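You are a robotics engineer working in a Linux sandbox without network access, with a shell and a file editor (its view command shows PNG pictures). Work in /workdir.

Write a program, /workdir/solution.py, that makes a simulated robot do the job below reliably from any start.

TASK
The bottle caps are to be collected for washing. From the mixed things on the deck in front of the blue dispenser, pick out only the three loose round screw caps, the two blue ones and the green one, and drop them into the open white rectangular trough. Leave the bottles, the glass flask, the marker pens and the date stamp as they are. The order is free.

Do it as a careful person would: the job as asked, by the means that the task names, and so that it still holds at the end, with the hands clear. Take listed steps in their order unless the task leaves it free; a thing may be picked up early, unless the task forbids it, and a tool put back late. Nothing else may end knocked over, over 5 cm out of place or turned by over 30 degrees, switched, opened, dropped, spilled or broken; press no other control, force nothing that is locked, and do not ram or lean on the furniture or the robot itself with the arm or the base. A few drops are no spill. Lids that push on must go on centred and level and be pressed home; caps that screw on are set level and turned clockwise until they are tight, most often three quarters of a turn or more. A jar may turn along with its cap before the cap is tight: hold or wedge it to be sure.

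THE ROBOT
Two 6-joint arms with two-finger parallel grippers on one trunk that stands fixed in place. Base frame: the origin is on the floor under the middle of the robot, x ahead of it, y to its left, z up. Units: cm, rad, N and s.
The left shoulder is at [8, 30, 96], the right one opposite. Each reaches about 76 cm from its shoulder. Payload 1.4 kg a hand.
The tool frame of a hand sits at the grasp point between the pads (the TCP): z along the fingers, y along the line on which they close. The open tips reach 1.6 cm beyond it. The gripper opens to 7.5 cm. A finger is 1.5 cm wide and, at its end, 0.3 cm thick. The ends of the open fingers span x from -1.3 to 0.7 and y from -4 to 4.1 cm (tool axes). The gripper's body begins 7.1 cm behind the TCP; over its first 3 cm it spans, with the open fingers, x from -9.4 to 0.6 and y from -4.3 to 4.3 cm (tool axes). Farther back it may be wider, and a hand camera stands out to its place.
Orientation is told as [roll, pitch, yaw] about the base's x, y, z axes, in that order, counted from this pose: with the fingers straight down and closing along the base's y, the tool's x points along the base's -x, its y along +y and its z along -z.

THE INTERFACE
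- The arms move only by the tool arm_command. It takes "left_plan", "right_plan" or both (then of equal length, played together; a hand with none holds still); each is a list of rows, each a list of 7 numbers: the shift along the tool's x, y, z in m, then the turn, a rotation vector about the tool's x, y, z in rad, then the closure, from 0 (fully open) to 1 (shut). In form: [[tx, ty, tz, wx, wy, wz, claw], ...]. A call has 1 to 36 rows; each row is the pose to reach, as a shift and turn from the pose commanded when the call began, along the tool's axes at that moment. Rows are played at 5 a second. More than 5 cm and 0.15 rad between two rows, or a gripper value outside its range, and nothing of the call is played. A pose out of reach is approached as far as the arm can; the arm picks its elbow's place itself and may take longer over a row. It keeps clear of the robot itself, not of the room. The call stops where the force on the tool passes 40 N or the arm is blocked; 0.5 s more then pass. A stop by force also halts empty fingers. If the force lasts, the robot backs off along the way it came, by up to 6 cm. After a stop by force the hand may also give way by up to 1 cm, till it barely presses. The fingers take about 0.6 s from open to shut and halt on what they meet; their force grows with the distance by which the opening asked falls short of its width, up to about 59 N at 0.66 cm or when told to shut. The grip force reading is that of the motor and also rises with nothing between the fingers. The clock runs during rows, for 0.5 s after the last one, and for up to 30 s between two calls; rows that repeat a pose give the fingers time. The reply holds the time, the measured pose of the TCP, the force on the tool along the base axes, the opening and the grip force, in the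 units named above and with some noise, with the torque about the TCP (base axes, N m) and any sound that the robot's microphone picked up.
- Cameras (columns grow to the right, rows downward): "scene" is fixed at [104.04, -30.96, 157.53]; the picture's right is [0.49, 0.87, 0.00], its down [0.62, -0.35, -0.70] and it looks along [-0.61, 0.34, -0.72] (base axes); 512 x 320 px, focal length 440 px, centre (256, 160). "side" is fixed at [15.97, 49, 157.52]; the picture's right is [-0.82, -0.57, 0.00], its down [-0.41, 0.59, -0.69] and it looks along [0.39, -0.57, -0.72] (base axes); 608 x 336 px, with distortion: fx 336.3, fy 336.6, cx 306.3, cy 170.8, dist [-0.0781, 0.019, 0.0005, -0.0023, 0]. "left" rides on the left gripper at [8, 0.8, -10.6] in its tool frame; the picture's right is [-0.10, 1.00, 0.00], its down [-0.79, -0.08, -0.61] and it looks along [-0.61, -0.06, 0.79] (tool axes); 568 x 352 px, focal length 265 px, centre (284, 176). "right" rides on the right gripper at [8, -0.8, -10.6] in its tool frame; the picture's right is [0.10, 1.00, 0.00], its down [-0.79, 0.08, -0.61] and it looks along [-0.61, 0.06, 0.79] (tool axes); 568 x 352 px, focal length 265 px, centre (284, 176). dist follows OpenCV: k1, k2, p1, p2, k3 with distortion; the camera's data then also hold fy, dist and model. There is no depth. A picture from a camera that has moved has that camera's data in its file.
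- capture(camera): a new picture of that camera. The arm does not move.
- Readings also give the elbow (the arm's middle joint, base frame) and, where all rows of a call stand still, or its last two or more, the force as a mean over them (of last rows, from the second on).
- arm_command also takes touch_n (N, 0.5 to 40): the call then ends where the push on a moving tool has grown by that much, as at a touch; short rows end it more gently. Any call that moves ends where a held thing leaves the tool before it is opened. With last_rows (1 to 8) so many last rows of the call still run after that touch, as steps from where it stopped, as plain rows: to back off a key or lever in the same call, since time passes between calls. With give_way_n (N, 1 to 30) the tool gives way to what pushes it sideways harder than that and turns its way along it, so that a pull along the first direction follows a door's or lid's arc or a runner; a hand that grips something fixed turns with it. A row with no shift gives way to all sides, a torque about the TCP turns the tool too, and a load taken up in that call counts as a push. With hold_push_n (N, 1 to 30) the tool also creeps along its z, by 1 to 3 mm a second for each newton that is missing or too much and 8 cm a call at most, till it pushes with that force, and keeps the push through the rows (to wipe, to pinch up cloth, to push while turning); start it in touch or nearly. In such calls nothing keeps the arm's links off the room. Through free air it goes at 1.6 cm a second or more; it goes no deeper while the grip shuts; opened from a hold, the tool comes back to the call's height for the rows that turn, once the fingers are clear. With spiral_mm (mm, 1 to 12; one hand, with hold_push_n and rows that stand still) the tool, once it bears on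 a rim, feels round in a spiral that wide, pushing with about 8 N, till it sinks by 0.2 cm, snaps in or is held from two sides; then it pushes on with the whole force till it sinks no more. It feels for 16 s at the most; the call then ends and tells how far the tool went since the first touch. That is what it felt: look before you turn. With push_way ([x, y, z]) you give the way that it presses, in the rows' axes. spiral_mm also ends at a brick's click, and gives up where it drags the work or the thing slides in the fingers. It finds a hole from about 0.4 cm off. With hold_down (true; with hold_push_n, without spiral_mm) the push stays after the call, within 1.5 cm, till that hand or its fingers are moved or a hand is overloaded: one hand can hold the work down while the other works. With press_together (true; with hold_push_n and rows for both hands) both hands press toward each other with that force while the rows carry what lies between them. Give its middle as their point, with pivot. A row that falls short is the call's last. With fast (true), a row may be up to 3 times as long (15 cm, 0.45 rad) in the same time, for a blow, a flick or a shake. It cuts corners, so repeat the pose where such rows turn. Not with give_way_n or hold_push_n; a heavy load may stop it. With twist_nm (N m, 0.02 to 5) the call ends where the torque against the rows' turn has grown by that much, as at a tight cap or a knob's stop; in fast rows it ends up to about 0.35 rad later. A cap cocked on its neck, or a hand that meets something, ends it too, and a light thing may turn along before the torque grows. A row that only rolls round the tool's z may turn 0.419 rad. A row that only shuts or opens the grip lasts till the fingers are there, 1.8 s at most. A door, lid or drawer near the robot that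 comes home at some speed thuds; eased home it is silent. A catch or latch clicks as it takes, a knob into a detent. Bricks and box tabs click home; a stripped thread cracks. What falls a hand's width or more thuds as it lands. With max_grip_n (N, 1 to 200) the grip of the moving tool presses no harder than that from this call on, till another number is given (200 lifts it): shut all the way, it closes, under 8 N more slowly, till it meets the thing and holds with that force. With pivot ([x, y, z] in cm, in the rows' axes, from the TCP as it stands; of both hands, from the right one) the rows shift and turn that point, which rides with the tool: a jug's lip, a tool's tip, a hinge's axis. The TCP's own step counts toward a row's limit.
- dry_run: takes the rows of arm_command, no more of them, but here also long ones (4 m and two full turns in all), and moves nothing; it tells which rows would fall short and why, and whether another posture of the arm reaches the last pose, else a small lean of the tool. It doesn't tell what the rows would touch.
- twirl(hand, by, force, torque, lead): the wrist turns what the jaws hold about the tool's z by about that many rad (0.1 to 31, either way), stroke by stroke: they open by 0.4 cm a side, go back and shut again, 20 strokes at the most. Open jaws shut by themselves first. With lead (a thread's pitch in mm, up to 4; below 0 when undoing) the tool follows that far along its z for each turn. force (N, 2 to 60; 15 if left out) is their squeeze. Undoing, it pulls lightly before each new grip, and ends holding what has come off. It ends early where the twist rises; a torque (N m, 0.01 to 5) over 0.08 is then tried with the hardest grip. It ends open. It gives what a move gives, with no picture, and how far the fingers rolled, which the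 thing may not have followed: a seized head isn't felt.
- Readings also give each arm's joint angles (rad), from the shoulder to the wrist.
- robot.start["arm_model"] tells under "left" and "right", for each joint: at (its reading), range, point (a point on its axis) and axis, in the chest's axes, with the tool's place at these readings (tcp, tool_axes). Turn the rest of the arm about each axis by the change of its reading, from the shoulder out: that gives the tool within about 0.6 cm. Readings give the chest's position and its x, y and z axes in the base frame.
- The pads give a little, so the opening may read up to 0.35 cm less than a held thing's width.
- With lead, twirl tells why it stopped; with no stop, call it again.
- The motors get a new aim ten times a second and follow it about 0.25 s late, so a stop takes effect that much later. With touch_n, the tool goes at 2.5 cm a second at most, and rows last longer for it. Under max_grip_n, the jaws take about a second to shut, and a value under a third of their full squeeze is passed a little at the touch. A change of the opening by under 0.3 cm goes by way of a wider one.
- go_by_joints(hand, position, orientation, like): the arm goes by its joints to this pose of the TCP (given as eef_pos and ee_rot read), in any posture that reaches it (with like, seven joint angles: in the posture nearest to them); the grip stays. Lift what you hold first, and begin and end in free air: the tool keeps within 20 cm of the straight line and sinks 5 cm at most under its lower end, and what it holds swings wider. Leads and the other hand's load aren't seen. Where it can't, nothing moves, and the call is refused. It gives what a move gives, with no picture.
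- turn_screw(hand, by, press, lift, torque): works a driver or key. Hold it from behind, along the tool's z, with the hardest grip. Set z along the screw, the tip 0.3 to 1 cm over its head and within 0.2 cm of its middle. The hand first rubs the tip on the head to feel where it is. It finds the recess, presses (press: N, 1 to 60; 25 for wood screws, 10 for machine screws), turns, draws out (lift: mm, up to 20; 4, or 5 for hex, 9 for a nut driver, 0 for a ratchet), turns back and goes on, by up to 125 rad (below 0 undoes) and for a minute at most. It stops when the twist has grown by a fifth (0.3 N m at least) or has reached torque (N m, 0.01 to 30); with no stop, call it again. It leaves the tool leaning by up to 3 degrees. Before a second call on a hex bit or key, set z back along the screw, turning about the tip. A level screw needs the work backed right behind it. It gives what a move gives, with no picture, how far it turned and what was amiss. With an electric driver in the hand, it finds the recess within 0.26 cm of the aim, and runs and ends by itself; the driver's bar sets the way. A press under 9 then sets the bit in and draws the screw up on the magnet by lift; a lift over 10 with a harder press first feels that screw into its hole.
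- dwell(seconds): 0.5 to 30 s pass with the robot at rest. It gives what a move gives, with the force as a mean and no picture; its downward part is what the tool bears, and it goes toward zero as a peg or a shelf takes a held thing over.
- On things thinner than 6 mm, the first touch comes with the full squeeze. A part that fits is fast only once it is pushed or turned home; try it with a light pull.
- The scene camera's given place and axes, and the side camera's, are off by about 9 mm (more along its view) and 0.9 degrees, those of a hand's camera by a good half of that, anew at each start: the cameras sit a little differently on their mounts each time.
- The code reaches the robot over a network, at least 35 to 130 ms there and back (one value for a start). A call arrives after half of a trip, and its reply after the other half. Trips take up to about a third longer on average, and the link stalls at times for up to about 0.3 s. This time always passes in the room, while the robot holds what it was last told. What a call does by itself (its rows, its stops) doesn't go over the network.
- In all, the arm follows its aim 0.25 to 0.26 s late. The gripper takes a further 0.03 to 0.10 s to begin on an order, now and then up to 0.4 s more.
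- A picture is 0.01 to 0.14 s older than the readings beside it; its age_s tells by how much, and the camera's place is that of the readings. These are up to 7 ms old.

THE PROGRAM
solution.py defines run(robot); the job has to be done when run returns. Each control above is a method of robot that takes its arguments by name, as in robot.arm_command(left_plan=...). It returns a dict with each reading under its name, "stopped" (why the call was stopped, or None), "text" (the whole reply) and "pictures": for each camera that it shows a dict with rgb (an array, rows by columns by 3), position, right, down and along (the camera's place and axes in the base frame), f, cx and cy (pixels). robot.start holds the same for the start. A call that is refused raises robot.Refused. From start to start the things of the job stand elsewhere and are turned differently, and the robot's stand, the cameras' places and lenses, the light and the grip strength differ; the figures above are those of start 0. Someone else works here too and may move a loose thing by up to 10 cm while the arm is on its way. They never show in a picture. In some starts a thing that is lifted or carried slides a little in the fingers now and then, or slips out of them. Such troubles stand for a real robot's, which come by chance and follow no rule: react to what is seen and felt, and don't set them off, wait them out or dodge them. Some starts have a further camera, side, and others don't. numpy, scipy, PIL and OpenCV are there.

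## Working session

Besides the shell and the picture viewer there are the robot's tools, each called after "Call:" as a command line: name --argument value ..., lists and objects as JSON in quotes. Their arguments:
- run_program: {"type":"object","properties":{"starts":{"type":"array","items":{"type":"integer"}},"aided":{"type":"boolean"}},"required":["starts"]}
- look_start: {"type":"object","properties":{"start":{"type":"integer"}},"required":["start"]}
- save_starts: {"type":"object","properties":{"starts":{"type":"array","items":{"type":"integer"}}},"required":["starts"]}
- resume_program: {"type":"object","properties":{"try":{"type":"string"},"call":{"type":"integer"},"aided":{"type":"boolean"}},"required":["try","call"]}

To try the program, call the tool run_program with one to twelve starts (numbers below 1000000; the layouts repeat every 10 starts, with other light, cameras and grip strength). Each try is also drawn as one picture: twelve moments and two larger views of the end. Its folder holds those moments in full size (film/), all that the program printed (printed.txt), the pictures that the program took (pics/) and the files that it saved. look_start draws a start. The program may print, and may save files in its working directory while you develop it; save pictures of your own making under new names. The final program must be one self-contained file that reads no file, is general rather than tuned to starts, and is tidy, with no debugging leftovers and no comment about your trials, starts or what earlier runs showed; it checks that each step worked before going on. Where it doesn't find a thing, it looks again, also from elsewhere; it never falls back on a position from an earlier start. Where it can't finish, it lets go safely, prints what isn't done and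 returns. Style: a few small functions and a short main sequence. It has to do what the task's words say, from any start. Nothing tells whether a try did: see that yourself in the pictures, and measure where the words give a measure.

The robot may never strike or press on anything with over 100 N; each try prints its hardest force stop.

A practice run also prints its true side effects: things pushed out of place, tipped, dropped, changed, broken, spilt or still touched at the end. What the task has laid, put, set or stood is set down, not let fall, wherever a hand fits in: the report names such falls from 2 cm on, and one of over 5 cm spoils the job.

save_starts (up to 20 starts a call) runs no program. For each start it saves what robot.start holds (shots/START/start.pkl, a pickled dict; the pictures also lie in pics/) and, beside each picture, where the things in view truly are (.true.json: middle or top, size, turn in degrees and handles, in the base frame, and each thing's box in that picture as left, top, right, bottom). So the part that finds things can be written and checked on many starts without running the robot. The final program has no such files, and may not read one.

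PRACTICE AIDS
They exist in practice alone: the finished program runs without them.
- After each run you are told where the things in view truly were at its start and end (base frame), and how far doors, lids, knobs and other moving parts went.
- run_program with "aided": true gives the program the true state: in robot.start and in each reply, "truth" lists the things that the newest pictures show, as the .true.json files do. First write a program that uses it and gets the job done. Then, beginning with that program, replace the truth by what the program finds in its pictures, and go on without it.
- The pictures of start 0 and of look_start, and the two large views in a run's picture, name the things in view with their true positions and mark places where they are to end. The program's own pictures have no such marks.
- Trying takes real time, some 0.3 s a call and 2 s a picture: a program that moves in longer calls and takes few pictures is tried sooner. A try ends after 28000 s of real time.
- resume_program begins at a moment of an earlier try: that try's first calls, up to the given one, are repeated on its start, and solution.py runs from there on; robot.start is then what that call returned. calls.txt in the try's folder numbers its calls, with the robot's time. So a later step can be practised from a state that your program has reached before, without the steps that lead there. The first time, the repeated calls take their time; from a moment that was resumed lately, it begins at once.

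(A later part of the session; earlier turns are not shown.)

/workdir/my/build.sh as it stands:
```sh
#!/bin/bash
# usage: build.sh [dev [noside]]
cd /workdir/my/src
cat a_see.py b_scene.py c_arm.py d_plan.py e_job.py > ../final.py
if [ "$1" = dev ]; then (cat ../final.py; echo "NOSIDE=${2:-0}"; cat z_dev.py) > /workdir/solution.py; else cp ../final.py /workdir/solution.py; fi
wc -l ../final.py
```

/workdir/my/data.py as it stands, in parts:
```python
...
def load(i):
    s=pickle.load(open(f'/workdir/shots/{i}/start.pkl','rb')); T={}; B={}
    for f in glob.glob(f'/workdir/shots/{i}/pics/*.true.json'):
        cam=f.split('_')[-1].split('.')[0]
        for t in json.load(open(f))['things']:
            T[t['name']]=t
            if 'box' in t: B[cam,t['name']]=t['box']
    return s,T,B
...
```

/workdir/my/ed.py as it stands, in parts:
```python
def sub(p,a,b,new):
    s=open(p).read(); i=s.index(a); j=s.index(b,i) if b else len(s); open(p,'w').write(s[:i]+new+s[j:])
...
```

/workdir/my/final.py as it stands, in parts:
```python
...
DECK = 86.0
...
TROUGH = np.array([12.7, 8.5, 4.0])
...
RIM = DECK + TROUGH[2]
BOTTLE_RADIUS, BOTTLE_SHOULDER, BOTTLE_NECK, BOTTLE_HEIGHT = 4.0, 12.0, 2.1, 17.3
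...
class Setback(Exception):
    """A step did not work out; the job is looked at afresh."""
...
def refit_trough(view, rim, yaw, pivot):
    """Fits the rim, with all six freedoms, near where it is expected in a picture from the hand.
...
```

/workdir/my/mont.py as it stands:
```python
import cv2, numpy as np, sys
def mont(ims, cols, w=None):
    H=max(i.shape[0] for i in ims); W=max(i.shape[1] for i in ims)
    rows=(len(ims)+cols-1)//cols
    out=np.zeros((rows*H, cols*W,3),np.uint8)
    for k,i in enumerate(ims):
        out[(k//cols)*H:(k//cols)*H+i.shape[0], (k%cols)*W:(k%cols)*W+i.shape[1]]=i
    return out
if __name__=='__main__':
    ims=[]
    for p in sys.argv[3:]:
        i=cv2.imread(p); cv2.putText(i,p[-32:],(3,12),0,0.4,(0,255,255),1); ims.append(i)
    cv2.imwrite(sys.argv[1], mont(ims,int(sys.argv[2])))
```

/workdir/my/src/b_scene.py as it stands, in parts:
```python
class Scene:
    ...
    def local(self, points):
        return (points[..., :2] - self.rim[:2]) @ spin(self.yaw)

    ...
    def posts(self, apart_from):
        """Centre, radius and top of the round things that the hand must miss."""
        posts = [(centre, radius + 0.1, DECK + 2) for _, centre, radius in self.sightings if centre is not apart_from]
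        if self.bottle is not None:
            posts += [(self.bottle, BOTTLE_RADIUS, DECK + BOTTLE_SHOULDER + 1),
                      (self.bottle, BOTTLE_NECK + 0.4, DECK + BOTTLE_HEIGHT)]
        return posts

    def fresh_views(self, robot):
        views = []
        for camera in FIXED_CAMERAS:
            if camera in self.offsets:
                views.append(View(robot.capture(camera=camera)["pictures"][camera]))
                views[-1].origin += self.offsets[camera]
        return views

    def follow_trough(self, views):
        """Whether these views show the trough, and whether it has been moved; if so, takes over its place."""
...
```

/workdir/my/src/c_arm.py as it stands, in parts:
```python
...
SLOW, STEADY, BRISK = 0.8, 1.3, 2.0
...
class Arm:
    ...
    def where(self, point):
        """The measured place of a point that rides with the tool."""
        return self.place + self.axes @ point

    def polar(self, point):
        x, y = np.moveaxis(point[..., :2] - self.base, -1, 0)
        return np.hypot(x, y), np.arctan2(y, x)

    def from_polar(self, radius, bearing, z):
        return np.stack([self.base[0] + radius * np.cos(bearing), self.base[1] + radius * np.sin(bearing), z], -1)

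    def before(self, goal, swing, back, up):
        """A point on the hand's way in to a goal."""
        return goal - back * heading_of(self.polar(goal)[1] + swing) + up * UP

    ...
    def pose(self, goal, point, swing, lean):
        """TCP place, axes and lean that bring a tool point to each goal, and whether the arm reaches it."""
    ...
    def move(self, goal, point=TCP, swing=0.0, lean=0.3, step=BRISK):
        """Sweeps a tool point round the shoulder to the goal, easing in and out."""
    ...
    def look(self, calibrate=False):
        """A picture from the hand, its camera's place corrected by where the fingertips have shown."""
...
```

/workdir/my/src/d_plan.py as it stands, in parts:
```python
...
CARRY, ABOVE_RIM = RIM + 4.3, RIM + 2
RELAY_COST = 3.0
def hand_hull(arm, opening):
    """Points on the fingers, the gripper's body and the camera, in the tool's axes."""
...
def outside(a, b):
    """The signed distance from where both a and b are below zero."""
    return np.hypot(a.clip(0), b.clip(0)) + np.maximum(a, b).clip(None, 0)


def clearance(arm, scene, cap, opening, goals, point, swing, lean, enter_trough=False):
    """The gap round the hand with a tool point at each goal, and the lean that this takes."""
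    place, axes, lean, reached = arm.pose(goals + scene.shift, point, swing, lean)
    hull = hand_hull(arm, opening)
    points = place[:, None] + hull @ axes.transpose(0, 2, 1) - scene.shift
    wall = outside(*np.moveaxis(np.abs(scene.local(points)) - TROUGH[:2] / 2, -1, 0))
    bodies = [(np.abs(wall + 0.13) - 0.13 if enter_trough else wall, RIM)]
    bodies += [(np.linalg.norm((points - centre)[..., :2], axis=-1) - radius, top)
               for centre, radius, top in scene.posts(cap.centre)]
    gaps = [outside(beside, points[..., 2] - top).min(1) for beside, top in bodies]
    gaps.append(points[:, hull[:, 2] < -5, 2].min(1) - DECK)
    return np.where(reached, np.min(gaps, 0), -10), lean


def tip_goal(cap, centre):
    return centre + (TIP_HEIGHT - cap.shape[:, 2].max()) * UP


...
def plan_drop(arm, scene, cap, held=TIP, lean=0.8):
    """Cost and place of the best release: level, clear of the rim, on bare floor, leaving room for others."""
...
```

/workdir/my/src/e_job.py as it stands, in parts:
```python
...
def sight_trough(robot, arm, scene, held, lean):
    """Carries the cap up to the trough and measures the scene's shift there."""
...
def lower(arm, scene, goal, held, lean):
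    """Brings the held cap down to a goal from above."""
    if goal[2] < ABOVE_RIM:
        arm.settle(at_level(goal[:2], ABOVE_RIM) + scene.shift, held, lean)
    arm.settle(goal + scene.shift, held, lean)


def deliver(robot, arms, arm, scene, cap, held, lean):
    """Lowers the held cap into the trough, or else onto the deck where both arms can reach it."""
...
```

```bash
cd /workdir/my && cat src/e_job.py src/z_dev.py; cat ed.py z.py; ls ../runs
```

```text
# ---------------------------------------------------------------- the job

def look_out(arm):
    """Views of the deck from the raised hand, for several guesses at the hand's true tilt."""
    arm.move(arm.from_polar(46, arm.polar(AREA_MIDDLE)[1], DECK + 20), lean=0.6)
    view = arm.look()
    views = [view.turned(arm.place, tilt * arm.axes[:, 1]) for tilt in np.radians([-4, -2, 0, 2, 4, 6, 8])]
    arm.withdraw()
    return views


def survey(robot, earlier):
    scene = Scene(earlier)
    for camera in FIXED_CAMERAS:
        if camera in robot.start["pictures"]:
            scene.add(camera, [View(robot.capture(camera=camera)["pictures"][camera])])
    return scene


def sight_cap(arm, cap, expected, tolerance):
    """The cap's centre as the hand's camera sees it; it has to be near where it is expected."""
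    view = arm.look(calibrate=True)
    quality, centre = fit_shape(view, *view.colour(cap.kind.colour), cap.shape, expected)
    found = [centre] if quality > 0.2 else []
    if quality < 0.7:
        found = find_shapes(view, cap.kind.colour, cap.shape, max(quality, 0.4)) + found
    for centre in found:
        if np.linalg.norm(centre - expected) < tolerance:
            return centre
    raise Setback(f"the {cap.kind.name} is not where it was")


def approach(robot, arm, scene, cap):
    """Brings the hand before a cap, measures the scene's shift and makes sure that nothing has moved."""
    _, _, swing, lean = plan_grasp(arm, scene, cap)
    hover = arm.before(tip_goal(cap, cap.centre) + scene.shift * [1, 1, 0], swing, *APPROACH[0])
    arm.grip(2 * cap.kind.radius + PLAY)
    arm.move(arm.from_polar(38, arm.polar(hover)[1], hover[2] + 2), lean=0.4)
    arm.move(hover, TIP, swing, lean)
    centre = sight_cap(arm, cap, cap.centre + scene.shift, 6)
    views = scene.fresh_views(robot)
    if scene.follow_trough(views)[1] or any(map(scene.new_caps, views)):
        raise Setback("something has been moved")
    scene.shift = centre - cap.centre


def reach_round(arm, cap, centre, swing, lean):
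    """Steers the open fingers round a cap by sight. Gives the cap's centre."""
    def miss():
        offset = tip_goal(cap, centre) - arm.where(TIP)
        ahead, aside = offset[:2] @ spin(arm.polar(centre)[1] + swing)
        return max(abs(ahead) / 0.35, abs(aside) / 0.55, abs(offset[2]) / 0.35)

    for back, up in APPROACH[1:]:
        arm.move(arm.before(tip_goal(cap, centre), swing, back, up), TIP, swing, lean, SLOW)
        centre = sight_cap(arm, cap, centre, 2)
    for _ in range(5):
        if miss() > 1:
            arm.steer(tip_goal(cap, centre), TIP, swing, lean)
            centre = sight_cap(arm, cap, centre, 2)
    if miss() > 2:
        raise Setback(f"the fingers did not come round the {cap.kind.name}")
    return centre


def pick_up(arm, scene, cap):
    """Grips a cap and lifts it. Gives its place in the tool, and the hand's lean."""
    _, gap, swing, lean = plan_grasp(arm, scene, cap)
    if gap < -0.7:
        raise Setback(f"the {arm.side} hand can't get at the {cap.kind.name}")
    centre = reach_round(arm, cap, cap.centre + scene.shift, swing, lean)
    scene.shift = centre - cap.centre
    held, lean = arm.axes.T @ (centre - arm.place) * [1, 0, 1], arm.posture()[4]
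    arm.grip(0)
    if arm.opening < 2 * cap.kind.radius - 0.3:
        raise Setback(f"the {cap.kind.name} was not gripped across its middle")
    for back, up in ((0.5, 2.5), (5, CARRY - cap.centre[2])):
        arm.move(arm.before(centre, swing, back, up), held, swing, lean, STEADY)
    return held, lean


def sight_trough(robot, arm, scene, held, lean):
    """Carries the cap up to the trough and measures the scene's shift there."""
    for _ in range(3):
        expected, fits = scene.rim + scene.shift, []
        for back in (9, 5):
            arm.move(arm.before(expected, 0.0, back, CARRY - RIM), held, 0.0, min(lean, 0.8), STEADY)
            fits.append(refit_trough(arm.look(), expected, scene.yaw, arm.where(held)))
        seen, moved = scene.follow_trough(scene.fresh_views(robot))
        if not moved and (seen or np.mean([score for score, _ in fits]) > 0.5):
            scene.shift = np.median([expected] + [rim for _, rim in fits], 0) - scene.rim
            return
    raise Setback("the trough is not where it was")


def lower(arm, scene, goal, held, lean):
    """Brings the held cap down to a goal from above."""
    if goal[2] < ABOVE_RIM:
        arm.settle(at_level(goal[:2], ABOVE_RIM) + scene.shift, held, lean)
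    arm.settle(goal + scene.shift, held, lean)


def deliver(robot, arms, arm, scene, cap, held, lean):
    """Lowers the held cap into the trough, or else onto the deck where both arms can reach it."""
    try:
        costs = {other: plan_drop(other, scene, cap, held, lean)[0] for other in arms}
        if costs[arm] < min(costs.values()) + RELAY_COST:
            sight_trough(robot, arm, scene, held, lean)
            cost, goal = plan_drop(arm, scene, cap, held, lean)
            if np.isfinite(cost):
                return lower(arm, scene, goal, held, lean)
    except Setback as setback:
        if arm.opening < 1:
            raise
        print(f"Setting the {cap.kind.name} down: {setback}")
        arm.move(arm.before(arm.where(held), 0.0, 3, CARRY - arm.where(held)[2]), held, 0.0, lean, SLOW)
    goal = plan_rest(arms, scene, cap)
    arm.move(at_level(goal[:2], CARRY) + scene.shift, held, 0.0, lean, STEADY)
    lower(arm, scene, goal + 0.2 * UP, held, lean)


def collect(robot, arms, arm, scene, cap):
    approach(robot, arm, scene, cap)
    try:
        deliver(robot, arms, arm, scene, cap, *pick_up(arm, scene, cap))
    finally:
        if arm.claw == 1:
            arm.grip(2 * cap.kind.radius + 0.9)


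def run(robot):
    arms = [Arm(robot, side) for side in ("left", "right")]
    for arm in arms:
        arm.withdraw()
    wanted, failures = list(KINDS), []
    scene = survey(robot, None)
    for _ in range(12):
        for arm in arms:
            if scene.rim is None or scene.bottle is None or len(scene.sightings) < len(wanted):
                scene.add(arm.side, look_out(arm))
        caps = scene.caps(wanted)
        wanted += [cap.kind for cap in caps if cap.kind not in wanted]
        if not caps:
            break
        cap, arm = choose(arms, scene, caps, failures)
        try:
            collect(robot, arms, arm, scene, cap)
        except Setback as setback:
            print(f"Trying again: {setback}")
            failures.append((cap.kind, arm))
        arm.withdraw()
        scene, earlier = survey(robot, scene), scene
        if scene.gained(earlier, cap.kind.colour):
            wanted.remove(cap.kind)
    if wanted:
        print("Not done. Not in the trough:", ", ".join(kind.name for kind in wanted))
    else:
        print("All three caps lie in the trough.")


# ================= development harness =================
import pickle, functools, traceback, time as _time
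_OUT=open('dev.txt','w'); LOG=[]; T={}; NOW=[0]
def say(*a): print('%6.1f'%NOW[0],*a,file=_OUT,flush=True)
def _fmt(r):
    if isinstance(r,Cap): return f'{r.kind.name}@{r.centre}'
    if isinstance(r,Arm): return r.side
    if isinstance(r,(tuple,list)): return '('+', '.join(map(_fmt,r))+')'
    if isinstance(r,(float,np.floating)): return '%.2f'%r
    return str(r)
SHORT={'wide blue screw cap':'W','narrow blue screw cap':'N','sterile water bottle cap':'G'}
NAME={'wide blue cap':'wide blue screw cap','narrow blue cap':'narrow blue screw cap','green cap':'sterile water bottle cap'}
def local(n):
    t=T['white reagent trough']; c=np.array(T[n]['centre'])
    return np.append((c[:2]-t['centre'][:2])@spin(np.radians(t['yaw'])),c[2])
class Spy:
    def __init__(s,robot): s.r=robot; s.start=robot.start; s.Refused=robot.Refused; s.note(robot.start)
    def note(s,r):
        NOW[0]=r.get('t',NOW[0])
        for t in r.get('truth',[]):
            o=T.get(t['name'])
            if o and t['name']!=HELD[0] and 'centre' in t and (np.linalg.norm(np.subtract(t['centre'],o['centre']))>0.35): say('      MOVED',t['name'],o['centre'],t['centre'],o.get('yaw'),t.get('yaw'),t.get('tilt'))
            T[t['name']]=t
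            if t['name']==HELD[0] and HAND[0] and HAND[0]+'_eef_pos' in r:
                k=HAND[0]; A=Rotation.from_euler('xyz',r[k+'_ee_rot']).as_matrix()@FINGERS_DOWN
                INH.append(f"{(np.array(t['centre'])-r[k+'_eef_pos'])@A}/{t['tilt']}/{r[k+'_grip_width']}".replace(' ',',').replace(',,',',').replace('[,','['))
    def __getattr__(s,n):
        def f(**k):
            if n=='capture' and NOSIDE and k['camera']=='side': raise s.Refused('no side')
            r=getattr(s.r,n)(**k); s.note(r)
            if n=='capture': LOG.append(dict(tag=TAG[0],t=NOW[0],cam=k['camera'],pic=r['pictures'][k['camera']],truth=dict(T),fresh=[t['name'] for t in r.get('truth',[])]))
            elif r.get('stopped'): say('      STOPPED',r['stopped'])
            if n!='capture' and any(w in r['text'] for w in('thud','sound','heard')): say('      SOUND',[l for l in r['text'].split('\n') if any(w in l for w in('thud','sound','heard'))])
            return r
        return f
HAND=[None]; INH=[]; TAG=['']; HELD=[None]; DEPTH=[0]
def trace(name,after=None,show=True):
    f=globals()[name]
    def g(*a,**k):
        old=TAG[0]; TAG[0]=name; t0=_time.process_time()
        try: r=f(*a,**k)
        except Setback as e: say(name,'SETBACK',e); raise
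        finally: TAG[0]=old
        extra=after(r,*a,**k) if after else ''
        if show and extra is not None: say(name,_fmt(r) if show is True else '',extra)
        return r
    globals()[name]=g
def _sight(r,arm,cap,*a):
    LOG[-1].update(place=arm.place,axes=arm.axes,opening=arm.opening,side=arm.side)
    cam=np.array(LOG[-1]['pic']['position'])-arm.where(arm.camera)
    return f"err {r-T[NAME[cap.kind.name]]['centre'] if T else ''} tipmiss {tip_goal(cap,r)-arm.where(TIP)} lean {np.degrees(arm.posture()[4]):.0f} swing {np.degrees(arm.posture()[3]):.0f} mount {np.median(arm.mount_errors,0) if arm.mount_errors else None} n{len(arm.mount_errors)} drift {np.linalg.norm(cam):.2f}"
trace('sight_cap',_sight,show=1)
trace('choose',lambda r,arms,scene,caps,f:f"| caps {_fmt(caps)} grasp {_fmt(plan_grasp(r[1],scene,r[0]))} drops {_fmt([plan_drop(a,scene,r[0])[0] for a in arms])}")
def _pick(r,arm,scene,cap): return f'w {arm.opening} shift {scene.shift}'
trace('pick_up',_pick)
_pu=pick_up
def pick_up(arm,scene,cap):
    g=arm.grip
    def grip(o):
        if o==0: HELD[0]=NAME[cap.kind.name]; HAND[0]=arm.side
        g(o)
    arm.grip=grip
    try: return _pu(arm,scene,cap)
    finally: del arm.grip
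def _refit(r,view,rim,yaw,pivot):
    if not T: return f'{r[0]:.2f} {r[1]-rim}'
    true=pivot-T[HELD[0]]['centre']+T['white reagent trough']['centre']+2*UP
    return f'{r[0]:.2f} prior err {rim-true} fit err {r[1]-true} tilt {T[HELD[0]]["tilt"]}'
trace('refit_trough',_refit,show=1)
trace('plan_rest'); trace('look_out',show=1); trace('approach',show=False); trace('sight_trough',show=False)
def _survey(r,robot,e):
    HELD[0]=None
    if INH: say('inhand',' '.join(INH)); INH.clear()
    return f"offs {r.offsets} areas {np.array(list(r.areas.values()))} bottle {r.bottle} sight {[(c,p[:2],round(float(q),2)) for c,p,q in r.sightings]}"+(f"\n         TRUE trough {T['white reagent trough']['centre']} {T['white reagent trough']['yaw']} "+' '.join(f"{s}{local(n)}/{T[n]['tilt']}" for n,s in SHORT.items()) if T else '')
trace('survey',_survey,show=1)
_low=lower
def lower(arm,scene,goal,held,lean):
    try: _low(arm,scene,goal,held,lean)
    except Setback as e: say('lower SETBACK',e); raise
    HAND[0]=None; old=TAG[0]; TAG[0]='release'
    if T: arm.look()
    TAG[0]=old
    say('release',f'goal {scene.local(goal)} {goal[2]:.1f} r {arm.polar(goal+scene.shift)[0]:.1f} miss {arm.where(held)-goal-scene.shift} lean {np.degrees(arm.posture()[4]):.0f} w {arm.opening}',f'true local {local(HELD[0])} tilt {T[HELD[0]]["tilt"]} err {np.array(T[HELD[0]]["centre"])-T["white reagent trough"]["centre"]-(goal-scene.rim+2*UP)}' if T else '')
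_play=Arm.play; _PL=open('play.txt','w')
def play(s,places,axes,**o):
    a0,p0,t0=s.aim.copy(),s.place,NOW[0]
    try: _play(s,places,axes,**o)
    finally:
        r=s.reading; k=s.side
        print('%6.1f'%NOW[0],TAG[0],k[0],'rows',len(places),'dt %.1f'%(NOW[0]-t0),'cmd',places[-1]-a0,'moved',s.place-p0,'lag',places[-1]-s.place,'rot',np.degrees(Rotation.from_matrix(s.axes.T@axes[-1]).as_rotvec()).round(1),'w',s.opening,'F',r[k+'_ft_force'],'q',r[k+'_joint angles'],file=_PL,flush=True)
Arm.play=play
_run=run
def run(robot):
    np.set_printoptions(precision=2,suppress=True,linewidth=250)
    if NOSIDE: robot.start['pictures'].pop('side',None)
    try: _run(Spy(robot))
    except BaseException: say(traceback.format_exc()); raise
    finally:
        if T:
            ok=all(within(local(n),INNER) and T[n]['centre'][2]<RIM for n in SHORT)
            print('RESULT','ok' if ok else 'FAIL',' '.join(f"{s}{local(n)}/{T[n]['tilt']}" for n,s in SHORT.items()))
        pickle.dump(LOG,open('log.pkl','wb'))
def sub(p,a,b,new):
    s=open(p).read(); i=s.index(a); j=s.index(b,i) if b else len(s); open(p,'w').write(s[:i]+new+s[j:])
def rep(p,a,b):
    s=open(p).read(); assert a in s,a; open(p,'w').write(s.replace(a,b))
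A,B,C,D,E,Z=['/workdir/my/src/'+n for n in('a_see.py','b_scene.py','c_arm.py','d_plan.py','e_job.py','z_dev.py')]
import sys,cv2
sys.path.insert(0,'my')
from data import *
from final import *
np.set_printoptions(precision=2,suppress=True,linewidth=200)
class R: pass
def setup(i):
    s,T,B=load(i); r=R(); r.start=s
    arms=[Arm(r,k) for k in('left','right')]
    sc=Scene(); t=T['white reagent trough']; sc.rim=at_level(np.array(t['centre'][:2]),RIM); sc.yaw=np.radians(t['yaw'])
    sc.bottle=np.array(T['blue bottle']['centre'])
    sc.sightings=[(k.colour,np.array(T[n]['centre']),k.radius) for k,n in zip(KINDS,CAPN)]
    return arms,sc
if __name__=='__main__':
  for i in range(10):
    arms,sc=setup(i); wanted=list(KINDS); print('L',i)
    while sc.sightings:
        cap,arm=choose(arms,sc,sc.caps(wanted),[])
        g=plan_grasp(arm,sc,cap); d={a.side:plan_drop(a,sc,cap,TIP,g[3]) for a in arms}
        use=arm if d[arm.side][0]<min(v[0] for v in d.values())+RELAY_COST else [a for a in arms if a is not arm][0]
        goal=d[use.side][1]; lean=use.pose(goal,TIP,0.0,g[3])[2]
        print('  ',cap.kind.name[:6],arm.side,np.array(g),'drops',np.array([v[0] for v in d.values()]),use.side,sc.local(goal),goal[2],'lean %.0f'%np.degrees(lean))
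        sc.filled|=np.linalg.norm(Scene.FLOOR-sc.local(goal),axis=1)<cap.kind.radius+0.1
        sc.sightings=[s for s in sc.sightings if s[1] is not cap.centre]; wanted.remove(cap.kind)
002_start3
003_start3
007_start0
007_start3
008_start0
008_start3
009_start3
010_start1
010_start2
010_start4
010_start5
010_start6
010_start7
010_start8
010_start9
011_start5
012_start16
012_start27
012_start3
012_start30
012_start4
012_start5
013_start0
013_start3
014_start10
014_start11
014_start12
014_start13
014_start14
014_start15
014_start17
014_start18
014_start19
014_start26
015_start15
016_start20
016_start21
016_start22
016_start23
016_start24
016_start25
016_start28
016_start29
016_start36
016_start37
017_start29
```

```bash
cd /workdir/runs/017_start29 && ls . pics film | head -80; cat dev.txt | cut -c1-330; cat printed.txt
```

```text
.:
calls.txt
dev.txt
film
film.png
log.pkl
pics
play.txt
printed.txt
solution.py

film:
00_0s.png
01_11s.png
02_24s.png
03_46s.png
04_58s.png
05_73s.png
06_91s.png
07_112s.png
08_130s.png
09_148s.png
10_171s.png
11_189s.png

pics:
000_left.json
000_left.png
000_right.json
000_right.png
000_scene.json
000_scene.png
000_side.json
000_side.png
009_scene.json
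009_scene.png
010_side.json
010_side.png
016_right.json
016_right.png
017_scene.json
017_scene.png
018_side.json
018_side.png
020_right.json
020_right.png
023_right.json
023_right.png
025_right.json
025_right.png
027_right.json
027_right.png
034_right.json
034_right.png
036_right.json
036_right.png
037_scene.json
037_scene.png
038_side.json
038_side.png
040_right.json
040_right.png
043_right.json
043_right.png
044_scene.json
044_scene.png
045_side.json
045_side.png
054_scene.json
054_scene.png
055_side.json
055_side.png
060_left.json
060_left.png
061_scene.json
061_scene.png
062_side.json
062_side.png
064_left.json
064_left.png
  10.7 survey  offs {'scene': array([0., 0., 0.]), 'side': array([ 0.35, -0.69,  0.  ])} areas [0. 0. 0. 0.] bottle [64.24 17.76 94.65] sight [('blue', array([62.9 ,  6.03]), 2.17), ('blue', array([56.96, -4.01]), 2.0), ('green', array([ 68.07, -23.06]), 1.74)]
  10.7 choose (wide blue cap@[62.9   6.03 87.  ], right) | caps (wide blue cap@[62.9   6.03 87.  ], narrow blue cap@[56.96 -4.01 87.  ], green cap@[ 68.07 -23.06  86.85]) grasp (0.65, 1.73, 0.00, 0.80) drops (3.71, 2.52)
  23.6 sight_cap  err  tipmiss [ 8.95  5.51 -8.31] lean 46 swing -0 mount None n0 drift 0.05
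  28.1 sight_cap  err  tipmiss [ 4.08  2.5  -4.95] lean 46 swing 0 mount None n0 drift 0.05
  30.7 sight_cap  err  tipmiss [ 1.56  0.93 -2.85] lean 46 swing 0 mount None n0 drift 0.05
  33.1 sight_cap  err  tipmiss [ 0.43 -0.01 -0.53] lean 47 swing 0 mount [-0.31 -0.14  0.13] n1 drift 0.06
  34.9 sight_cap  err  tipmiss [ 0.21 -0.18 -0.05] lean 48 swing 0 mount [-0.26 -0.15  0.08] n2 drift 0.04
  42.2 pick_up ([ 0.12 -0.    1.22], 0.83) w 4.54 shift [ 0.36 -0.07 -0.11]
  45.7 refit_trough  0.57 [1.8  1.88 4.71]
  49.3 refit_trough  0.32 [-0.44  1.78  5.11]
  53.4 refit_trough  0.48 [-0.87  0.4   0.29]
  56.7 refit_trough  0.57 [-0.18  0.19 -0.15]
  61.1 release goal [-3.15  1.05] 92.0 r 70.8 miss [-0.08 -0.26  0.38] lean 58 w 4.54 
  72.7 survey  offs {'scene': array([0., 0., 0.]), 'side': array([ 0.12, -0.67,  0.  ])} areas [18.25  0.   22.25  0.  ] bottle [64.01 17.76 94.65] sight [('blue', array([56.98, -4.03]), 2.0), ('green', array([ 68.06, -23.05]), 1.77)]
  72.7 choose (narrow blue cap@[56.98 -4.03 87.  ], left) | caps (narrow blue cap@[56.98 -4.03 87.  ], green cap@[ 68.06 -23.05  86.85]) grasp (0.53, 2.13, 0.00, 0.80) drops (4.84, 13.99)
  83.7 sight_cap  err  tipmiss [ 9.91 -6.79 -9.05] lean 46 swing -0 mount [ 0.42 -0.02 -0.18] n1 drift 0.07
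  88.5 sight_cap  err  tipmiss [ 4.14 -2.6  -4.18] lean 46 swing 0 mount [ 0.54 -0.02 -0.26] n2 drift 0.04
  90.9 sight_cap  err  tipmiss [ 1.66 -0.79 -2.49] lean 46 swing 0 mount [ 0.56 -0.03 -0.34] n3 drift 0.06
  93.3 sight_cap  err  tipmiss [ 0.37 -0.13 -0.2 ] lean 46 swing -0 mount [ 0.55 -0.03 -0.34] n4 drift 0.05
  95.2 sight_cap  err  tipmiss [ 0.06  0.05 -0.19] lean 46 swing 0 mount [ 0.56 -0.03 -0.34] n5 drift 0.04
 102.5 pick_up ([0.27 0.   1.26], 0.80) w 4.09 shift [ 1.05 -0.06 -0.53]
 106.0 refit_trough  0.70 [-0.16  0.19 -0.12]
 110.4 refit_trough  0.86 [-0.07  0.21 -0.06]
 117.5 release goal [3.35 1.25] 91.5 r 73.8 miss [-0.07 -0.1   0.54] lean 67 w 4.09 
 129.4 survey  offs {'scene': array([0., 0., 0.]), 'side': array([-0.01, -0.75,  0.  ])} areas [35.5   0.   46.25  0.  ] bottle [62.4  18.9  94.65] sight [('green', array([ 68.06, -23.06]), 1.75)]
 129.4 choose (green cap@[ 68.06 -23.06  86.85], right) | caps (green cap@[ 68.06 -23.06  86.85]) grasp (0.54, 2.14, 0.00, 0.80) drops (14.02, 14.10)
 138.1 sight_cap  err  tipmiss [10.07  1.34 -8.5 ] lean 46 swing 0 mount [-0.26 -0.15  0.08] n2 drift 0.05
 142.8 sight_cap  err  tipmiss [ 4.93  0.78 -4.5 ] lean 46 swing -0 mount [-0.22 -0.14  0.03] n3 drift 0.04
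 145.4 sight_cap  err  tipmiss [ 1.83  0.48 -2.77] lean 46 swing -0 mount [-0.24 -0.11  0.08] n4 drift 0.05
 147.9 sight_cap  err  tipmiss [-0.12  0.32 -0.48] lean 46 swing -0 mount [-0.25 -0.1   0.13] n5 drift 0.06
 149.8 sight_cap  err  tipmiss [-0.1   0.15 -0.5 ] lean 46 swing 0 mount [-0.28 -0.09  0.13] n6 drift 0.05
 151.6 sight_cap  err  tipmiss [-0.02  0.05 -0.37] lean 46 swing 0 mount [-0.31 -0.08  0.13] n7 drift 0.03
 153.5 sight_cap  err  tipmiss [ 0.14  0.03 -0.03] lean 46 swing 0 mount [-0.35 -0.08  0.2 ] n8 drift 0.06
 160.9 pick_up ([0.18 0.   1.35], 0.80) w 3.7 shift [ 0.46  0.39 -0.4 ]
 165.8 refit_trough  0.53 [-0.36 -0.2   0.4 ]
 170.5 refit_trough  0.65 [ 0.02 -0.13  0.16]
 176.2 release goal [-3.04 -0.97] 91.5 r 71.2 miss [-0.12  0.17  0.49] lean 59 w 3.68 
 187.8 survey  offs {'scene': array([0., 0., 0.]), 'side': array([-0.01, -0.75,  0.  ])} areas [35.    4.25 37.5   7.75] bottle [62.41 18.9  94.65] sight []
All three caps lie in the trough.
```

```bash
cd /workdir/runs/017_start29 && awk '$1>70 && $1<135' play.txt | cut -c1-260; cat /workdir/my/show.py
```

```text
  71.6  r rows 15 dt 4.2 cmd [-24.56 -12.     0.  ] moved [-24.57 -11.88   0.37] lag [-0.32 -0.11  0.16] rot [-0.1  0.2 -0. ] w 5.54 F [3.5, 1.2, 0.5] q [0.454, 0.101, 0.0, 1.829, 1.007, 1.573, 0.0]
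  77.0 approach l rows 1 dt 4.3 cmd [0. 0. 0.] moved [-0.08  0.02  0.03] lag [-0.07  0.04  0.04] rot [ 0.1 -0.2 -0.2] w 5.97 F [0.2, -0.4, -0.8] q [0.003, 0.038, 0.0, 1.934, 1.023, 1.573, 0.0]
  80.8 approach l rows 13 dt 3.8 cmd [  4.68 -20.98   1.8 ] moved [  4.46 -20.65   1.78] lag [ 0.15 -0.29  0.06] rot [ 0.  -0.3  0.1] w 5.97 F [-2.9, 2.0, -0.8] q [0.581, 0.208, 0.0, 1.691, 0.848, 1.569, -0.002]
  83.7 approach l rows 8 dt 2.9 cmd [10.57 -7.   -0.42] moved [10.48 -7.06 -0.09] lag [ 0.24 -0.23 -0.27] rot [ 0.1 -0.1  0.3] w 5.97 F [-2.2, 2.8, 0.0] q [0.585, 0.367, 0.0, 1.646, 0.332, 1.571, 0.003]
  88.5 pick_up l rows 11 dt 4.8 cmd [ 5.5  -3.78 -4.28] moved [ 5.36 -3.67 -4.4 ] lag [ 0.38 -0.35 -0.15] rot [-0.  -0.5  0.2] w 5.97 F [-5.1, 3.5, -1.3] q [0.585, 0.663, 0.0, 1.37, 0.316, 1.569, 0.003]
  90.9 pick_up l rows 5 dt 2.4 cmd [ 2.07 -1.15 -1.73] moved [ 2.4  -1.42 -1.51] lag [ 0.06 -0.08 -0.38] rot [-0.1  0.3  0.2] w 5.97 F [-5.4, 2.9, 0.6] q [0.583, 0.785, 0.0, 1.23, 0.321, 1.569, 0.003]
  93.3 pick_up l rows 5 dt 2.4 cmd [ 1.61 -0.73 -2.11] moved [ 1.36 -0.74 -2.18] lag [ 0.3  -0.07 -0.3 ] rot [-0.2 -0.2  0.1] w 5.97 F [-5.5, 3.7, 0.8] q [0.581, 0.881, 0.0, 1.14, 0.323, 1.569, 0.003]
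  95.2 pick_up l rows 2 dt 1.9 cmd [ 0.22 -0.08 -0.12] moved [ 0.27 -0.16 -0.02] lag [ 0.26  0.02 -0.4 ] rot [-0.1  0.1  0.1] w 5.97 F [-5.5, 4.0, -0.1] q [0.581, 0.894, 0.0, 1.121, 0.325, 1.569, 0.003]
  97.8 pick_up l rows 1 dt 2.6 cmd [0. 0. 0.] moved [ 0.09 -0.02  0.05] lag [ 0.17  0.04 -0.45] rot [-0.1  0.4  0.1] w 4.09 F [0.5, 0.9, 0.9] q [0.579, 0.894, 0.0, 1.122, 0.319, 1.569, 0.003]
  99.8 pick_up l rows 4 dt 2.0 cmd [-0.64  0.32  2.9 ] moved [-0.66  0.43  1.2 ] lag [ 0.19 -0.08  1.25] rot [-0.1 -0.7  0.2] w 4.09 F [1.9, -0.7, -2.1] q [0.579, 0.862, 0.0, 1.121, 0.372, 1.569, 0.003]
 102.5 pick_up l rows 7 dt 2.7 cmd [-3.76  2.46  4.8 ] moved [-3.28  2.21  5.57] lag [-0.29  0.18  0.48] rot [-0.1  0.2  0.1] w 4.09 F [5.4, -3.5, -0.2] q [0.579, 0.632, 0.0, 1.302, 0.405, 1.569, 0.002]
 106.0 sight_trough l rows 11 dt 3.5 cmd [11.14  6.51  0.  ] moved [10.66  6.38  0.92] lag [ 0.19  0.31 -0.44] rot [-0.1  0.6 -0.2] w 4.09 F [-5.5, 1.5, -1.8] q [0.403, 0.991, 0.0, 0.637, 0.705, 1.574, 0.0]
 110.4 sight_trough l rows 5 dt 4.4 cmd [ 3.56 -1.49 -0.1 ] moved [ 3.61 -1.21 -0.28] lag [ 0.14  0.03 -0.26] rot [ 0.  -0.1  0. ] w 4.09 F [-0.9, 1.5, 1.3] q [0.398, 1.115, 0.0, 0.487, 0.607, 1.571, 0.002]
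 115.9  l rows 10 dt 5.5 cmd [ 6.47  1.16 -2.59] moved [ 6.45  1.03 -2.89] lag [0.16 0.16 0.04] rot [-0.2 -0.3 -0. ] w 4.09 F [-0.3, -1.1, -0.2] q [0.351, 1.264, 0.0, 0.48, 0.234, 1.571, 0.002]
 117.5  l rows 2 dt 1.6 cmd [ 0.01 -0.   -0.49] moved [0.09 0.07 0.08] lag [ 0.07  0.09 -0.53] rot [-0.1 -0.   0. ] w 4.09 F [-2.2, 0.4, 1.0] q [0.349, 1.264, 0.0, 0.482, 0.227, 1.571, 0.002]
 119.1  l rows 1 dt 1.6 cmd [0. 0. 0.] moved [ 0.02  0.   -0.04] lag [ 0.05  0.09 -0.49] rot [-0.1  0.2  0. ] w 5.1 F [0.3, -0.8, 0.9] q [0.349, 1.258, 0.0, 0.496, 0.215, 1.571, 0.002]
 121.0  l rows 3 dt 1.9 cmd [-0.47  0.17  3.34] moved [-0.53  0.16  1.38] lag [0.11 0.1  1.47] rot [-0.1 -1.4  0. ] w 5.1 F [3.3, -1.9, -1.5] q [0.349, 1.232, 0.0, 0.478, 0.278, 1.571, 0.002]
 123.8  l rows 8 dt 2.8 cmd [-11.28   4.08   0.  ] moved [-10.94   3.96   0.88] lag [-0.23  0.22  0.59] rot [-0.1 -0.1 -0.1] w 5.1 F [7.1, -3.4, 0.9] q [0.351, 0.813, 0.0, 0.988, 0.541, 1.571, 0.0]
 128.4  l rows 17 dt 4.6 cmd [-28.47  10.3    0.  ] moved [-28.53  10.39   0.52] lag [-0.17  0.13  0.07] rot [-0.  -0.1 -0.2] w 5.1 F [1.5, -1.0, 0.0] q [0.349, 0.103, 0.0, 1.824, 1.016, 1.571, -0.002]
 132.5 approach r rows 1 dt 3.1 cmd [0. 0. 0.] moved [-0.1  -0.07 -0.02] lag [-0.17  0.05  0.1 ] rot [-0.3 -0.1 -0.2] w 5.54 F [0.8, 0.1, -1.0] q [0.0, 0.04, 0.0, 1.932, 1.021, 1.574, 0.003]
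import sys,pickle,cv2,numpy as np
from mont import mont
L=pickle.load(open(sys.argv[1]+'/log.pkl','rb'))
if len(sys.argv)==2:
    print([(i,l['tag'],l['cam'][0:2]) for i,l in enumerate(L)]); sys.exit()
ims=[]
for k in map(int,sys.argv[2:]):
    l=L[k]; im=l['pic']['rgb'][...,::-1].copy()
    cv2.putText(im,f"{k} {l['tag']} {l['cam']}",(3,14),0,0.5,(0,255,255),1); ims.append(im)
cv2.imwrite('my/a.png',mont(ims,3))
```

```bash
cd /workdir && python3 my/show.py runs/017_start29; python3 - <<'E'
import pickle,numpy as np
s=pickle.load(open('/workdir/shots/29/start.pkl','rb'))
np.set_printoptions(precision=2,suppress=True)
for k,v in s['arm_model']['left'].items(): print(k,np.array(v))
print(s['chest position'])
import json
for t in json.load(open([p for p in __import__('glob').glob('/workdir/shots/29/pics/*scene.true.json')][0])): print(t)
E
```

```text
[(0, 'survey', 'sc'), (1, 'survey', 'si'), (2, 'sight_cap', 'ri'), (3, 'approach', 'sc'), (4, 'approach', 'si'), (5, 'sight_cap', 'ri'), (6, 'sight_cap', 'ri'), (7, 'sight_cap', 'ri'), (8, 'sight_cap', 'ri'), (9, 'sight_trough', 'ri'), (10, 'sight_trough', 'ri'), (11, 'sight_trough', 'sc'), (12, 'sight_trough', 'si'), (13, 'sight_trough', 'ri'), (14, 'sight_trough', 'ri'), (15, 'sight_trough', 'sc'), (16, 'sight_trough', 'si'), (17, 'survey', 'sc'), (18, 'survey', 'si'), (19, 'sight_cap', 'le'), (20, 'approach', 'sc'), (21, 'approach', 'si'), (22, 'sight_cap', 'le'), (23, 'sight_cap', 'le'), (24, 'sight_cap', 'le'), (25, 'sight_cap', 'le'), (26, 'sight_trough', 'le'), (27, 'sight_trough', 'le'), (28, 'sight_trough', 'sc'), (29, 'sight_trough', 'si'), (30, 'survey', 'sc'), (31, 'survey', 'si'), (32, 'sight_cap', 'ri'), (33, 'approach', 'sc'), (34, 'approach', 'si'), (35, 'sight_cap', 'ri'), (36, 'sight_cap', 'ri'), (37, 'sight_cap',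 'ri'), (38, 'sight_cap', 'ri'), (39, 'sight_cap', 'ri'), (40, 'sight_cap', 'ri'), (41, 'sight_trough', 'ri'), (42, 'sight_trough', 'ri'), (43, 'sight_trough', 'sc'), (44, 'sight_trough', 'si'), (45, 'survey', 'sc'), (46, 'survey', 'si')]
at [ 0.    0.47  0.    1.63  1.05  1.56 -0.01]
range [[-2.58  3.02]
 [-1.54  2.06]
 [ 0.    0.  ]
 [ 0.03  3.05]
 [-1.54  1.54]
 [ 0.03  3.11]
 [-2.06  2.06]]
point [[ 6.   30.   -4.09]
 [ 8.   29.99  0.  ]
 [ 8.   29.99  0.  ]
 [19.91 29.96 23.56]
 [44.13 29.9  16.49]
 [48.07 29.89  9.08]
 [44.11 29.88  5.56]]
axis [[ 0.    0.   -1.  ]
 [ 0.    1.    0.  ]
 [ 0.    0.    0.  ]
 [ 0.    1.    0.  ]
 [ 0.    1.    0.  ]
 [ 1.   -0.   -0.  ]
 [ 0.    0.01  1.  ]]
slides [False False False False False False False]
tcp [39.69 29.83 -7.53]
tool_axes [[-1.    0.01  0.  ]
 [ 0.01  1.   -0.01]
 [-0.   -0.01 -1.  ]]
[-0.01, -0.02, 96.0]
time_s
things
```

View /workdir/runs/017_start29/film/07_112s.png

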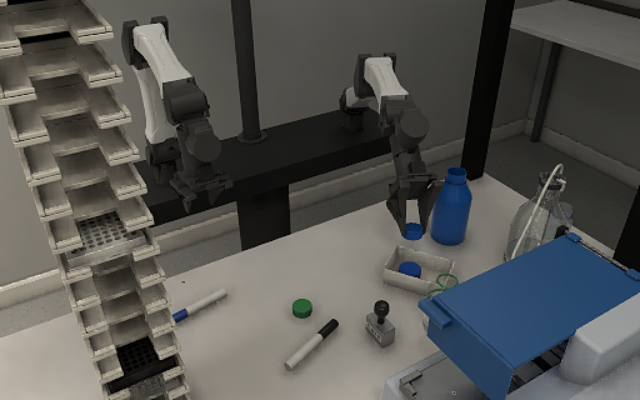

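```bash
cd /workdir && cat my/z3.py; OMP_NUM_THREADS=1 python3 my/z.py > /tmp/before.txt; cat > /tmp/e1.py <<'E'
import sys; sys.path.insert(0,'/workdir/my')
from ed import *
sub(D,'def clearance(','def tip_goal','''def lane_gap(arm, scene, goals, swing, half_width):
    """The gap between the bottle and the lane along which the arm goes to each goal and back."""
    near, bend = (arm.before(goals + scene.shift, swing, back, 0)[..., :2] for back in (4, 12))
    lane = np.concatenate([np.linspace(near, bend, 5), np.linspace(bend, arm.base, 25)])
    return np.linalg.norm(lane - (scene.bottle + scene.shift)[:2], axis=-1).min(0) - BOTTLE_RADIUS - half_width


def clearance(arm, scene, cap, opening, goals, point, swing, lean, enter_trough=False):
    """The gap round the hand with a tool point at each goal, and the lean that this takes."""
    place, axes, lean, reached = arm.pose(goals + scene.shift, point, swing, lean)
    hull = hand_hull(arm, opening)
    points = place[:, None] + hull @ axes.transpose(0, 2, 1) - scene.shift
    wall = outside(*np.moveaxis(np.abs(scene.local(points)) - TROUGH[:2] / 2, -1, 0))
    bodies = [(np.abs(wall + 0.13) - 0.13 if enter_trough else wall, RIM)]
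    bodies += [(np.linalg.norm((points - centre)[..., :2], axis=-1) - radius, top)
               for centre, radius, top in scene.posts(cap.centre)]
    gaps = [outside(beside, points[..., 2] - top).min(1) for beside, top in bodies]
    gaps.append(points[:, hull[:, 2] < -5, 2].min(1) - DECK)
    if scene.bottle is not None:
        gaps.append(lane_gap(arm, scene, goals, swing, hull[:, 1].max()))
    return np.where(reached, np.min(gaps, 0), -10), lean


''')
E
python3 /tmp/e1.py && my/build.sh dev && OMP_NUM_THREADS=1 python3 my/z.py > /tmp/after.txt; diff /tmp/before.txt /tmp/after.txt; cat /tmp/after.txt
```

```text
import sys; sys.path.insert(0,'my')
from z import *
from multiprocessing import Pool
arms,sc=setup(0)
print([(r,int(np.degrees(arms[1].pose(arms[1].from_polar(r,0.,DECK+.3),TIP,0.,0.)[2]))) for r in range(48,78,2)])
def box(sc,p): return outside(*(np.abs(sc.local(p))-TROUGH[:2]/2))
def trial(seed):
    rng=np.random.default_rng(seed); arms,sc=setup(seed%10); k=rng.integers(4)
    s0=list(sc.sightings); r0=sc.rim.copy()
    while True:
        a=rng.uniform(0,6.283); d=rng.uniform(4,10)*np.array([np.cos(a),np.sin(a),0]); sc.sightings=list(s0); sc.rim=r0.copy()
        if k==3: sc.rim=r0+d
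        else: sc.sightings[k]=(s0[k][0],s0[k][1]+d,s0[k][2])
        P=[(c,r) for _,c,r in sc.sightings]+[(sc.bottle,4)]
        if all(box(sc,c)>r+0.7 for c,r in P) and all(np.linalg.norm((P[i][0]-P[j][0])[:2])>P[i][1]+P[j][1]+0.7 for i in range(4) for j in range(i)) and min(c[0] for c,_ in P)>51: break
    wanted=list(KINDS); worst=9; info=''
    while sc.sightings:
        caps=sc.caps(wanted)
        g,cap,arm=max(((plan_grasp(a,sc,c)[1],c,a) for c in caps for a in arms),key=lambda o:o[0])
        if g<worst: worst=g; info=(cap.kind.name[:5],round(float(min(a.polar(cap.centre)[0] for a in arms))),round(float(box(sc,cap.centre)-cap.kind.radius),1))
        sc.sightings=[s for s in sc.sightings if s[1] is not cap.centre]; wanted.remove(cap.kind)
    drop=min(plan_drop(a,sc,cap)[0] for a in arms)
    return int(k),round(float(worst),1),info,round(float(drop),1),round(float(min(a.polar(sc.rim)[0] for a in arms)))
R=Pool(2).map(trial,range(120))
for k in range(4):
    r=[x for x in R if x[0]==k]; print(k,len(r),'bad',[x[1:3] for x in r if x[1]<0.2],'nodrop',[x[3:] for x in r if x[3]>20])
822 ../final.py
L 0
   wide b left [0.52 2.14 0.   0.8 ] drops [3.03 2.52] left [-3.15 -1.05] 91.5 lean 52
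   narrow right [0.52 2.15 0.   0.8 ] drops [3.31 2.2 ] right [ 3.35 -1.25] 91.5 lean 46
   green  right [0.55 2.1  0.   0.8 ] drops [5.15 4.7 ] right [0.51 1.45] 90.5 lean 48
L 1
   wide b left [0.52 2.16 0.   0.8 ] drops [3.41 2.52] left [ 3.15 -1.05] 91.0 lean 56
   narrow right [0.52 2.17 0.   0.8 ] drops [5.45 3.64] right [-3.35 -1.25] 91.5 lean 58
   green  right [0.55 1.6  0.   0.8 ] drops [8.37 5.62] right [-0.51  1.45] 91.5 lean 52
L 2
   wide b left [0.52 2.19 0.   0.8 ] drops [2.91 2.82] left [3.15 1.05] 91.0 lean 54
   narrow right [0.52 2.23 0.   0.8 ] drops [4.93 2.46] right [-3.35  1.25] 91.5 lean 50
   green  right [0.55 2.18 0.   0.8 ] drops [7.67 4.43] right [-0.51 -1.45] 89.0 lean 54
L 3
   wide b left [3.63 0.88 0.8  0.7 ] drops [4.67 5.12] left [ 3.15 -1.05] 91.0 lean 58
   narrow left [0.53 2.13 0.   0.8 ] drops [6.07 8.66] left [-2.87 -1.25] 91.0 lean 68
   green  right [2.52 0.78 0.   0.2 ] drops [24.43 24.94] right [0.51 0.97] 91.0 lean 65
L 4
   wide b left [0.58 2.21 0.   0.8 ] drops [ inf 2.66] right [-3.15  1.05] 91.5 lean 48
   narrow right [0.54 2.18 0.   0.8 ] drops [6.6  2.95] right [3.35 1.25] 91.5 lean 54
   green  right [0.64 1.28 0.   0.7 ] drops [25.16  6.16] right [ 0.51 -1.45] 89.0 lean 55
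L 5
   wide b left [0.51 1.23 0.   0.8 ] drops [2.52 2.87] left [-3.15  1.05] 91.5 lean 46
   narrow left [0.48 2.17 0.   0.8 ] drops [3.56 4.87] left [3.35 1.25] 91.5 lean 58
   green  right [0.56 2.15 0.   0.8 ] drops [5.87 6.39] right [ 0.51 -1.45] 91.5 lean 58
L 6
   wide b left [0.57 2.2  0.   0.8 ] drops [6.31 3.04] right [ 3.15 -1.05] 91.0 lean 54
   narrow right [0.56 2.2  0.   0.8 ] drops [5.75 5.28] right [-3.35 -1.25] 91.0 lean 66
   green  right [0.71 1.38 0.   0.8 ] drops [13.16  7.78] right [-0.51  1.45] 91.0 lean 65
L 7
   wide b left [0.58 2.15 0.   0.8 ] drops [6.52 3.15] right [ 3.15 -1.05] 91.5 lean 53
   narrow right [0.54 2.14 0.   0.8 ] drops [20.97  6.31] right [-3.35 -1.25] 91.5 lean 70
   green  right [0.63 1.81 0.   0.8 ] drops [20.27  7.55] right [-0.51  1.45] 91.0 lean 63
L 8
   wide b left [0.52 2.13 0.   0.8 ] drops [2.74 2.62] left [-3.15 -1.05] 91.0 lean 52
   narrow right [0.52 2.14 0.   0.8 ] drops [4.26 2.27] right [ 3.35 -1.25] 91.5 lean 47
   green  right [0.55 2.09 0.   0.8 ] drops [7.15 4.12] right [0.51 1.45] 89.0 lean 52
L 9
   wide b right [0.65 1.69 0.   0.8 ] drops [3.63 2.52] right [-3.15 -1.05] 91.5 lean 46
   narrow right [0.49 1.98 0.   0.8 ] drops [4.6  3.39] right [3.35 1.25] 91.5 lean 57
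   green  right [0.54 2.12 0.   0.8 ] drops [9.68 8.3 ] right [0. 0.] 90.0 lean 49
```

```bash
cd /workdir && cat > /tmp/e2.py <<'E'
import sys; sys.path.insert(0,'/workdir/my')
from ed import *
sub(E,'def sight_trough(','def lower','''def sight_trough(robot, arm, scene, goal, held, lean):
    """Carries the cap up to the trough and measures the scene's shift there. Tells whether it is still in place."""
    expected, fits = scene.rim + scene.shift, []
    radius, bearing = arm.polar(expected)[0], arm.polar(goal + scene.shift)[1]
    for back in (9, 5):
        arm.move(arm.from_polar(radius - back, bearing, CARRY + scene.shift[2]), held, 0.0, min(lean, 0.8), STEADY)
        fits.append(refit_trough(arm.look(), expected, scene.yaw, arm.where(held)))
    seen, moved = scene.follow_trough(scene.fresh_views(robot))
    in_place = not moved and (seen or np.mean([score for score, _ in fits]) > 0.5)
    if in_place:
        scene.shift = np.median([expected] + [rim for _, rim in fits], 0) - scene.rim
    return in_place


def find_release(robot, arms, arm, scene, cap, held, lean):
    """The place in the trough where this arm is to let the cap go."""
    for _ in range(3):
        plans = {other: plan_drop(other, scene, cap, held, lean) for other in arms}
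        if plans[arm][0] >= min(cost for cost, _ in plans.values()) + RELAY_COST:
            break
        if sight_trough(robot, arm, scene, plans[arm][1], held, lean):
            cost, goal = plan_drop(arm, scene, cap, held, lean)
            if np.isfinite(cost):
                return goal
    raise Setback(f"the {arm.side} hand can't get at the trough well")


''')
sub(E,'def deliver(','    except Setback as setback:\n        if arm.opening','''def deliver(robot, arms, arm, scene, cap, held, lean):
    """Lowers the held cap into the trough, or else onto the deck where both arms can reach it."""
    try:
        return lower(arm, scene, find_release(robot, arms, arm, scene, cap, held, lean), held, lean)
''')
E
python3 /tmp/e2.py && my/build.sh dev && sed -n '/^def deliver/,/^def collect/p' my/src/e_job.py
```

```text
830 ../final.py
def deliver(robot, arms, arm, scene, cap, held, lean):
    """Lowers the held cap into the trough, or else onto the deck where both arms can reach it."""
    try:
        return lower(arm, scene, find_release(robot, arms, arm, scene, cap, held, lean), held, lean)
    except Setback as setback:
        if arm.opening < 1:
            raise
        print(f"Setting the {cap.kind.name} down: {setback}")
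        arm.move(arm.before(arm.where(held), 0.0, 3, CARRY - arm.where(held)[2]), held, 0.0, lean, SLOW)
    goal = plan_rest(arms, scene, cap)
    arm.move(at_level(goal[:2], CARRY) + scene.shift, held, 0.0, lean, STEADY)
    lower(arm, scene, goal + 0.2 * UP, held, lean)


def collect(robot, arms, arm, scene, cap):
```

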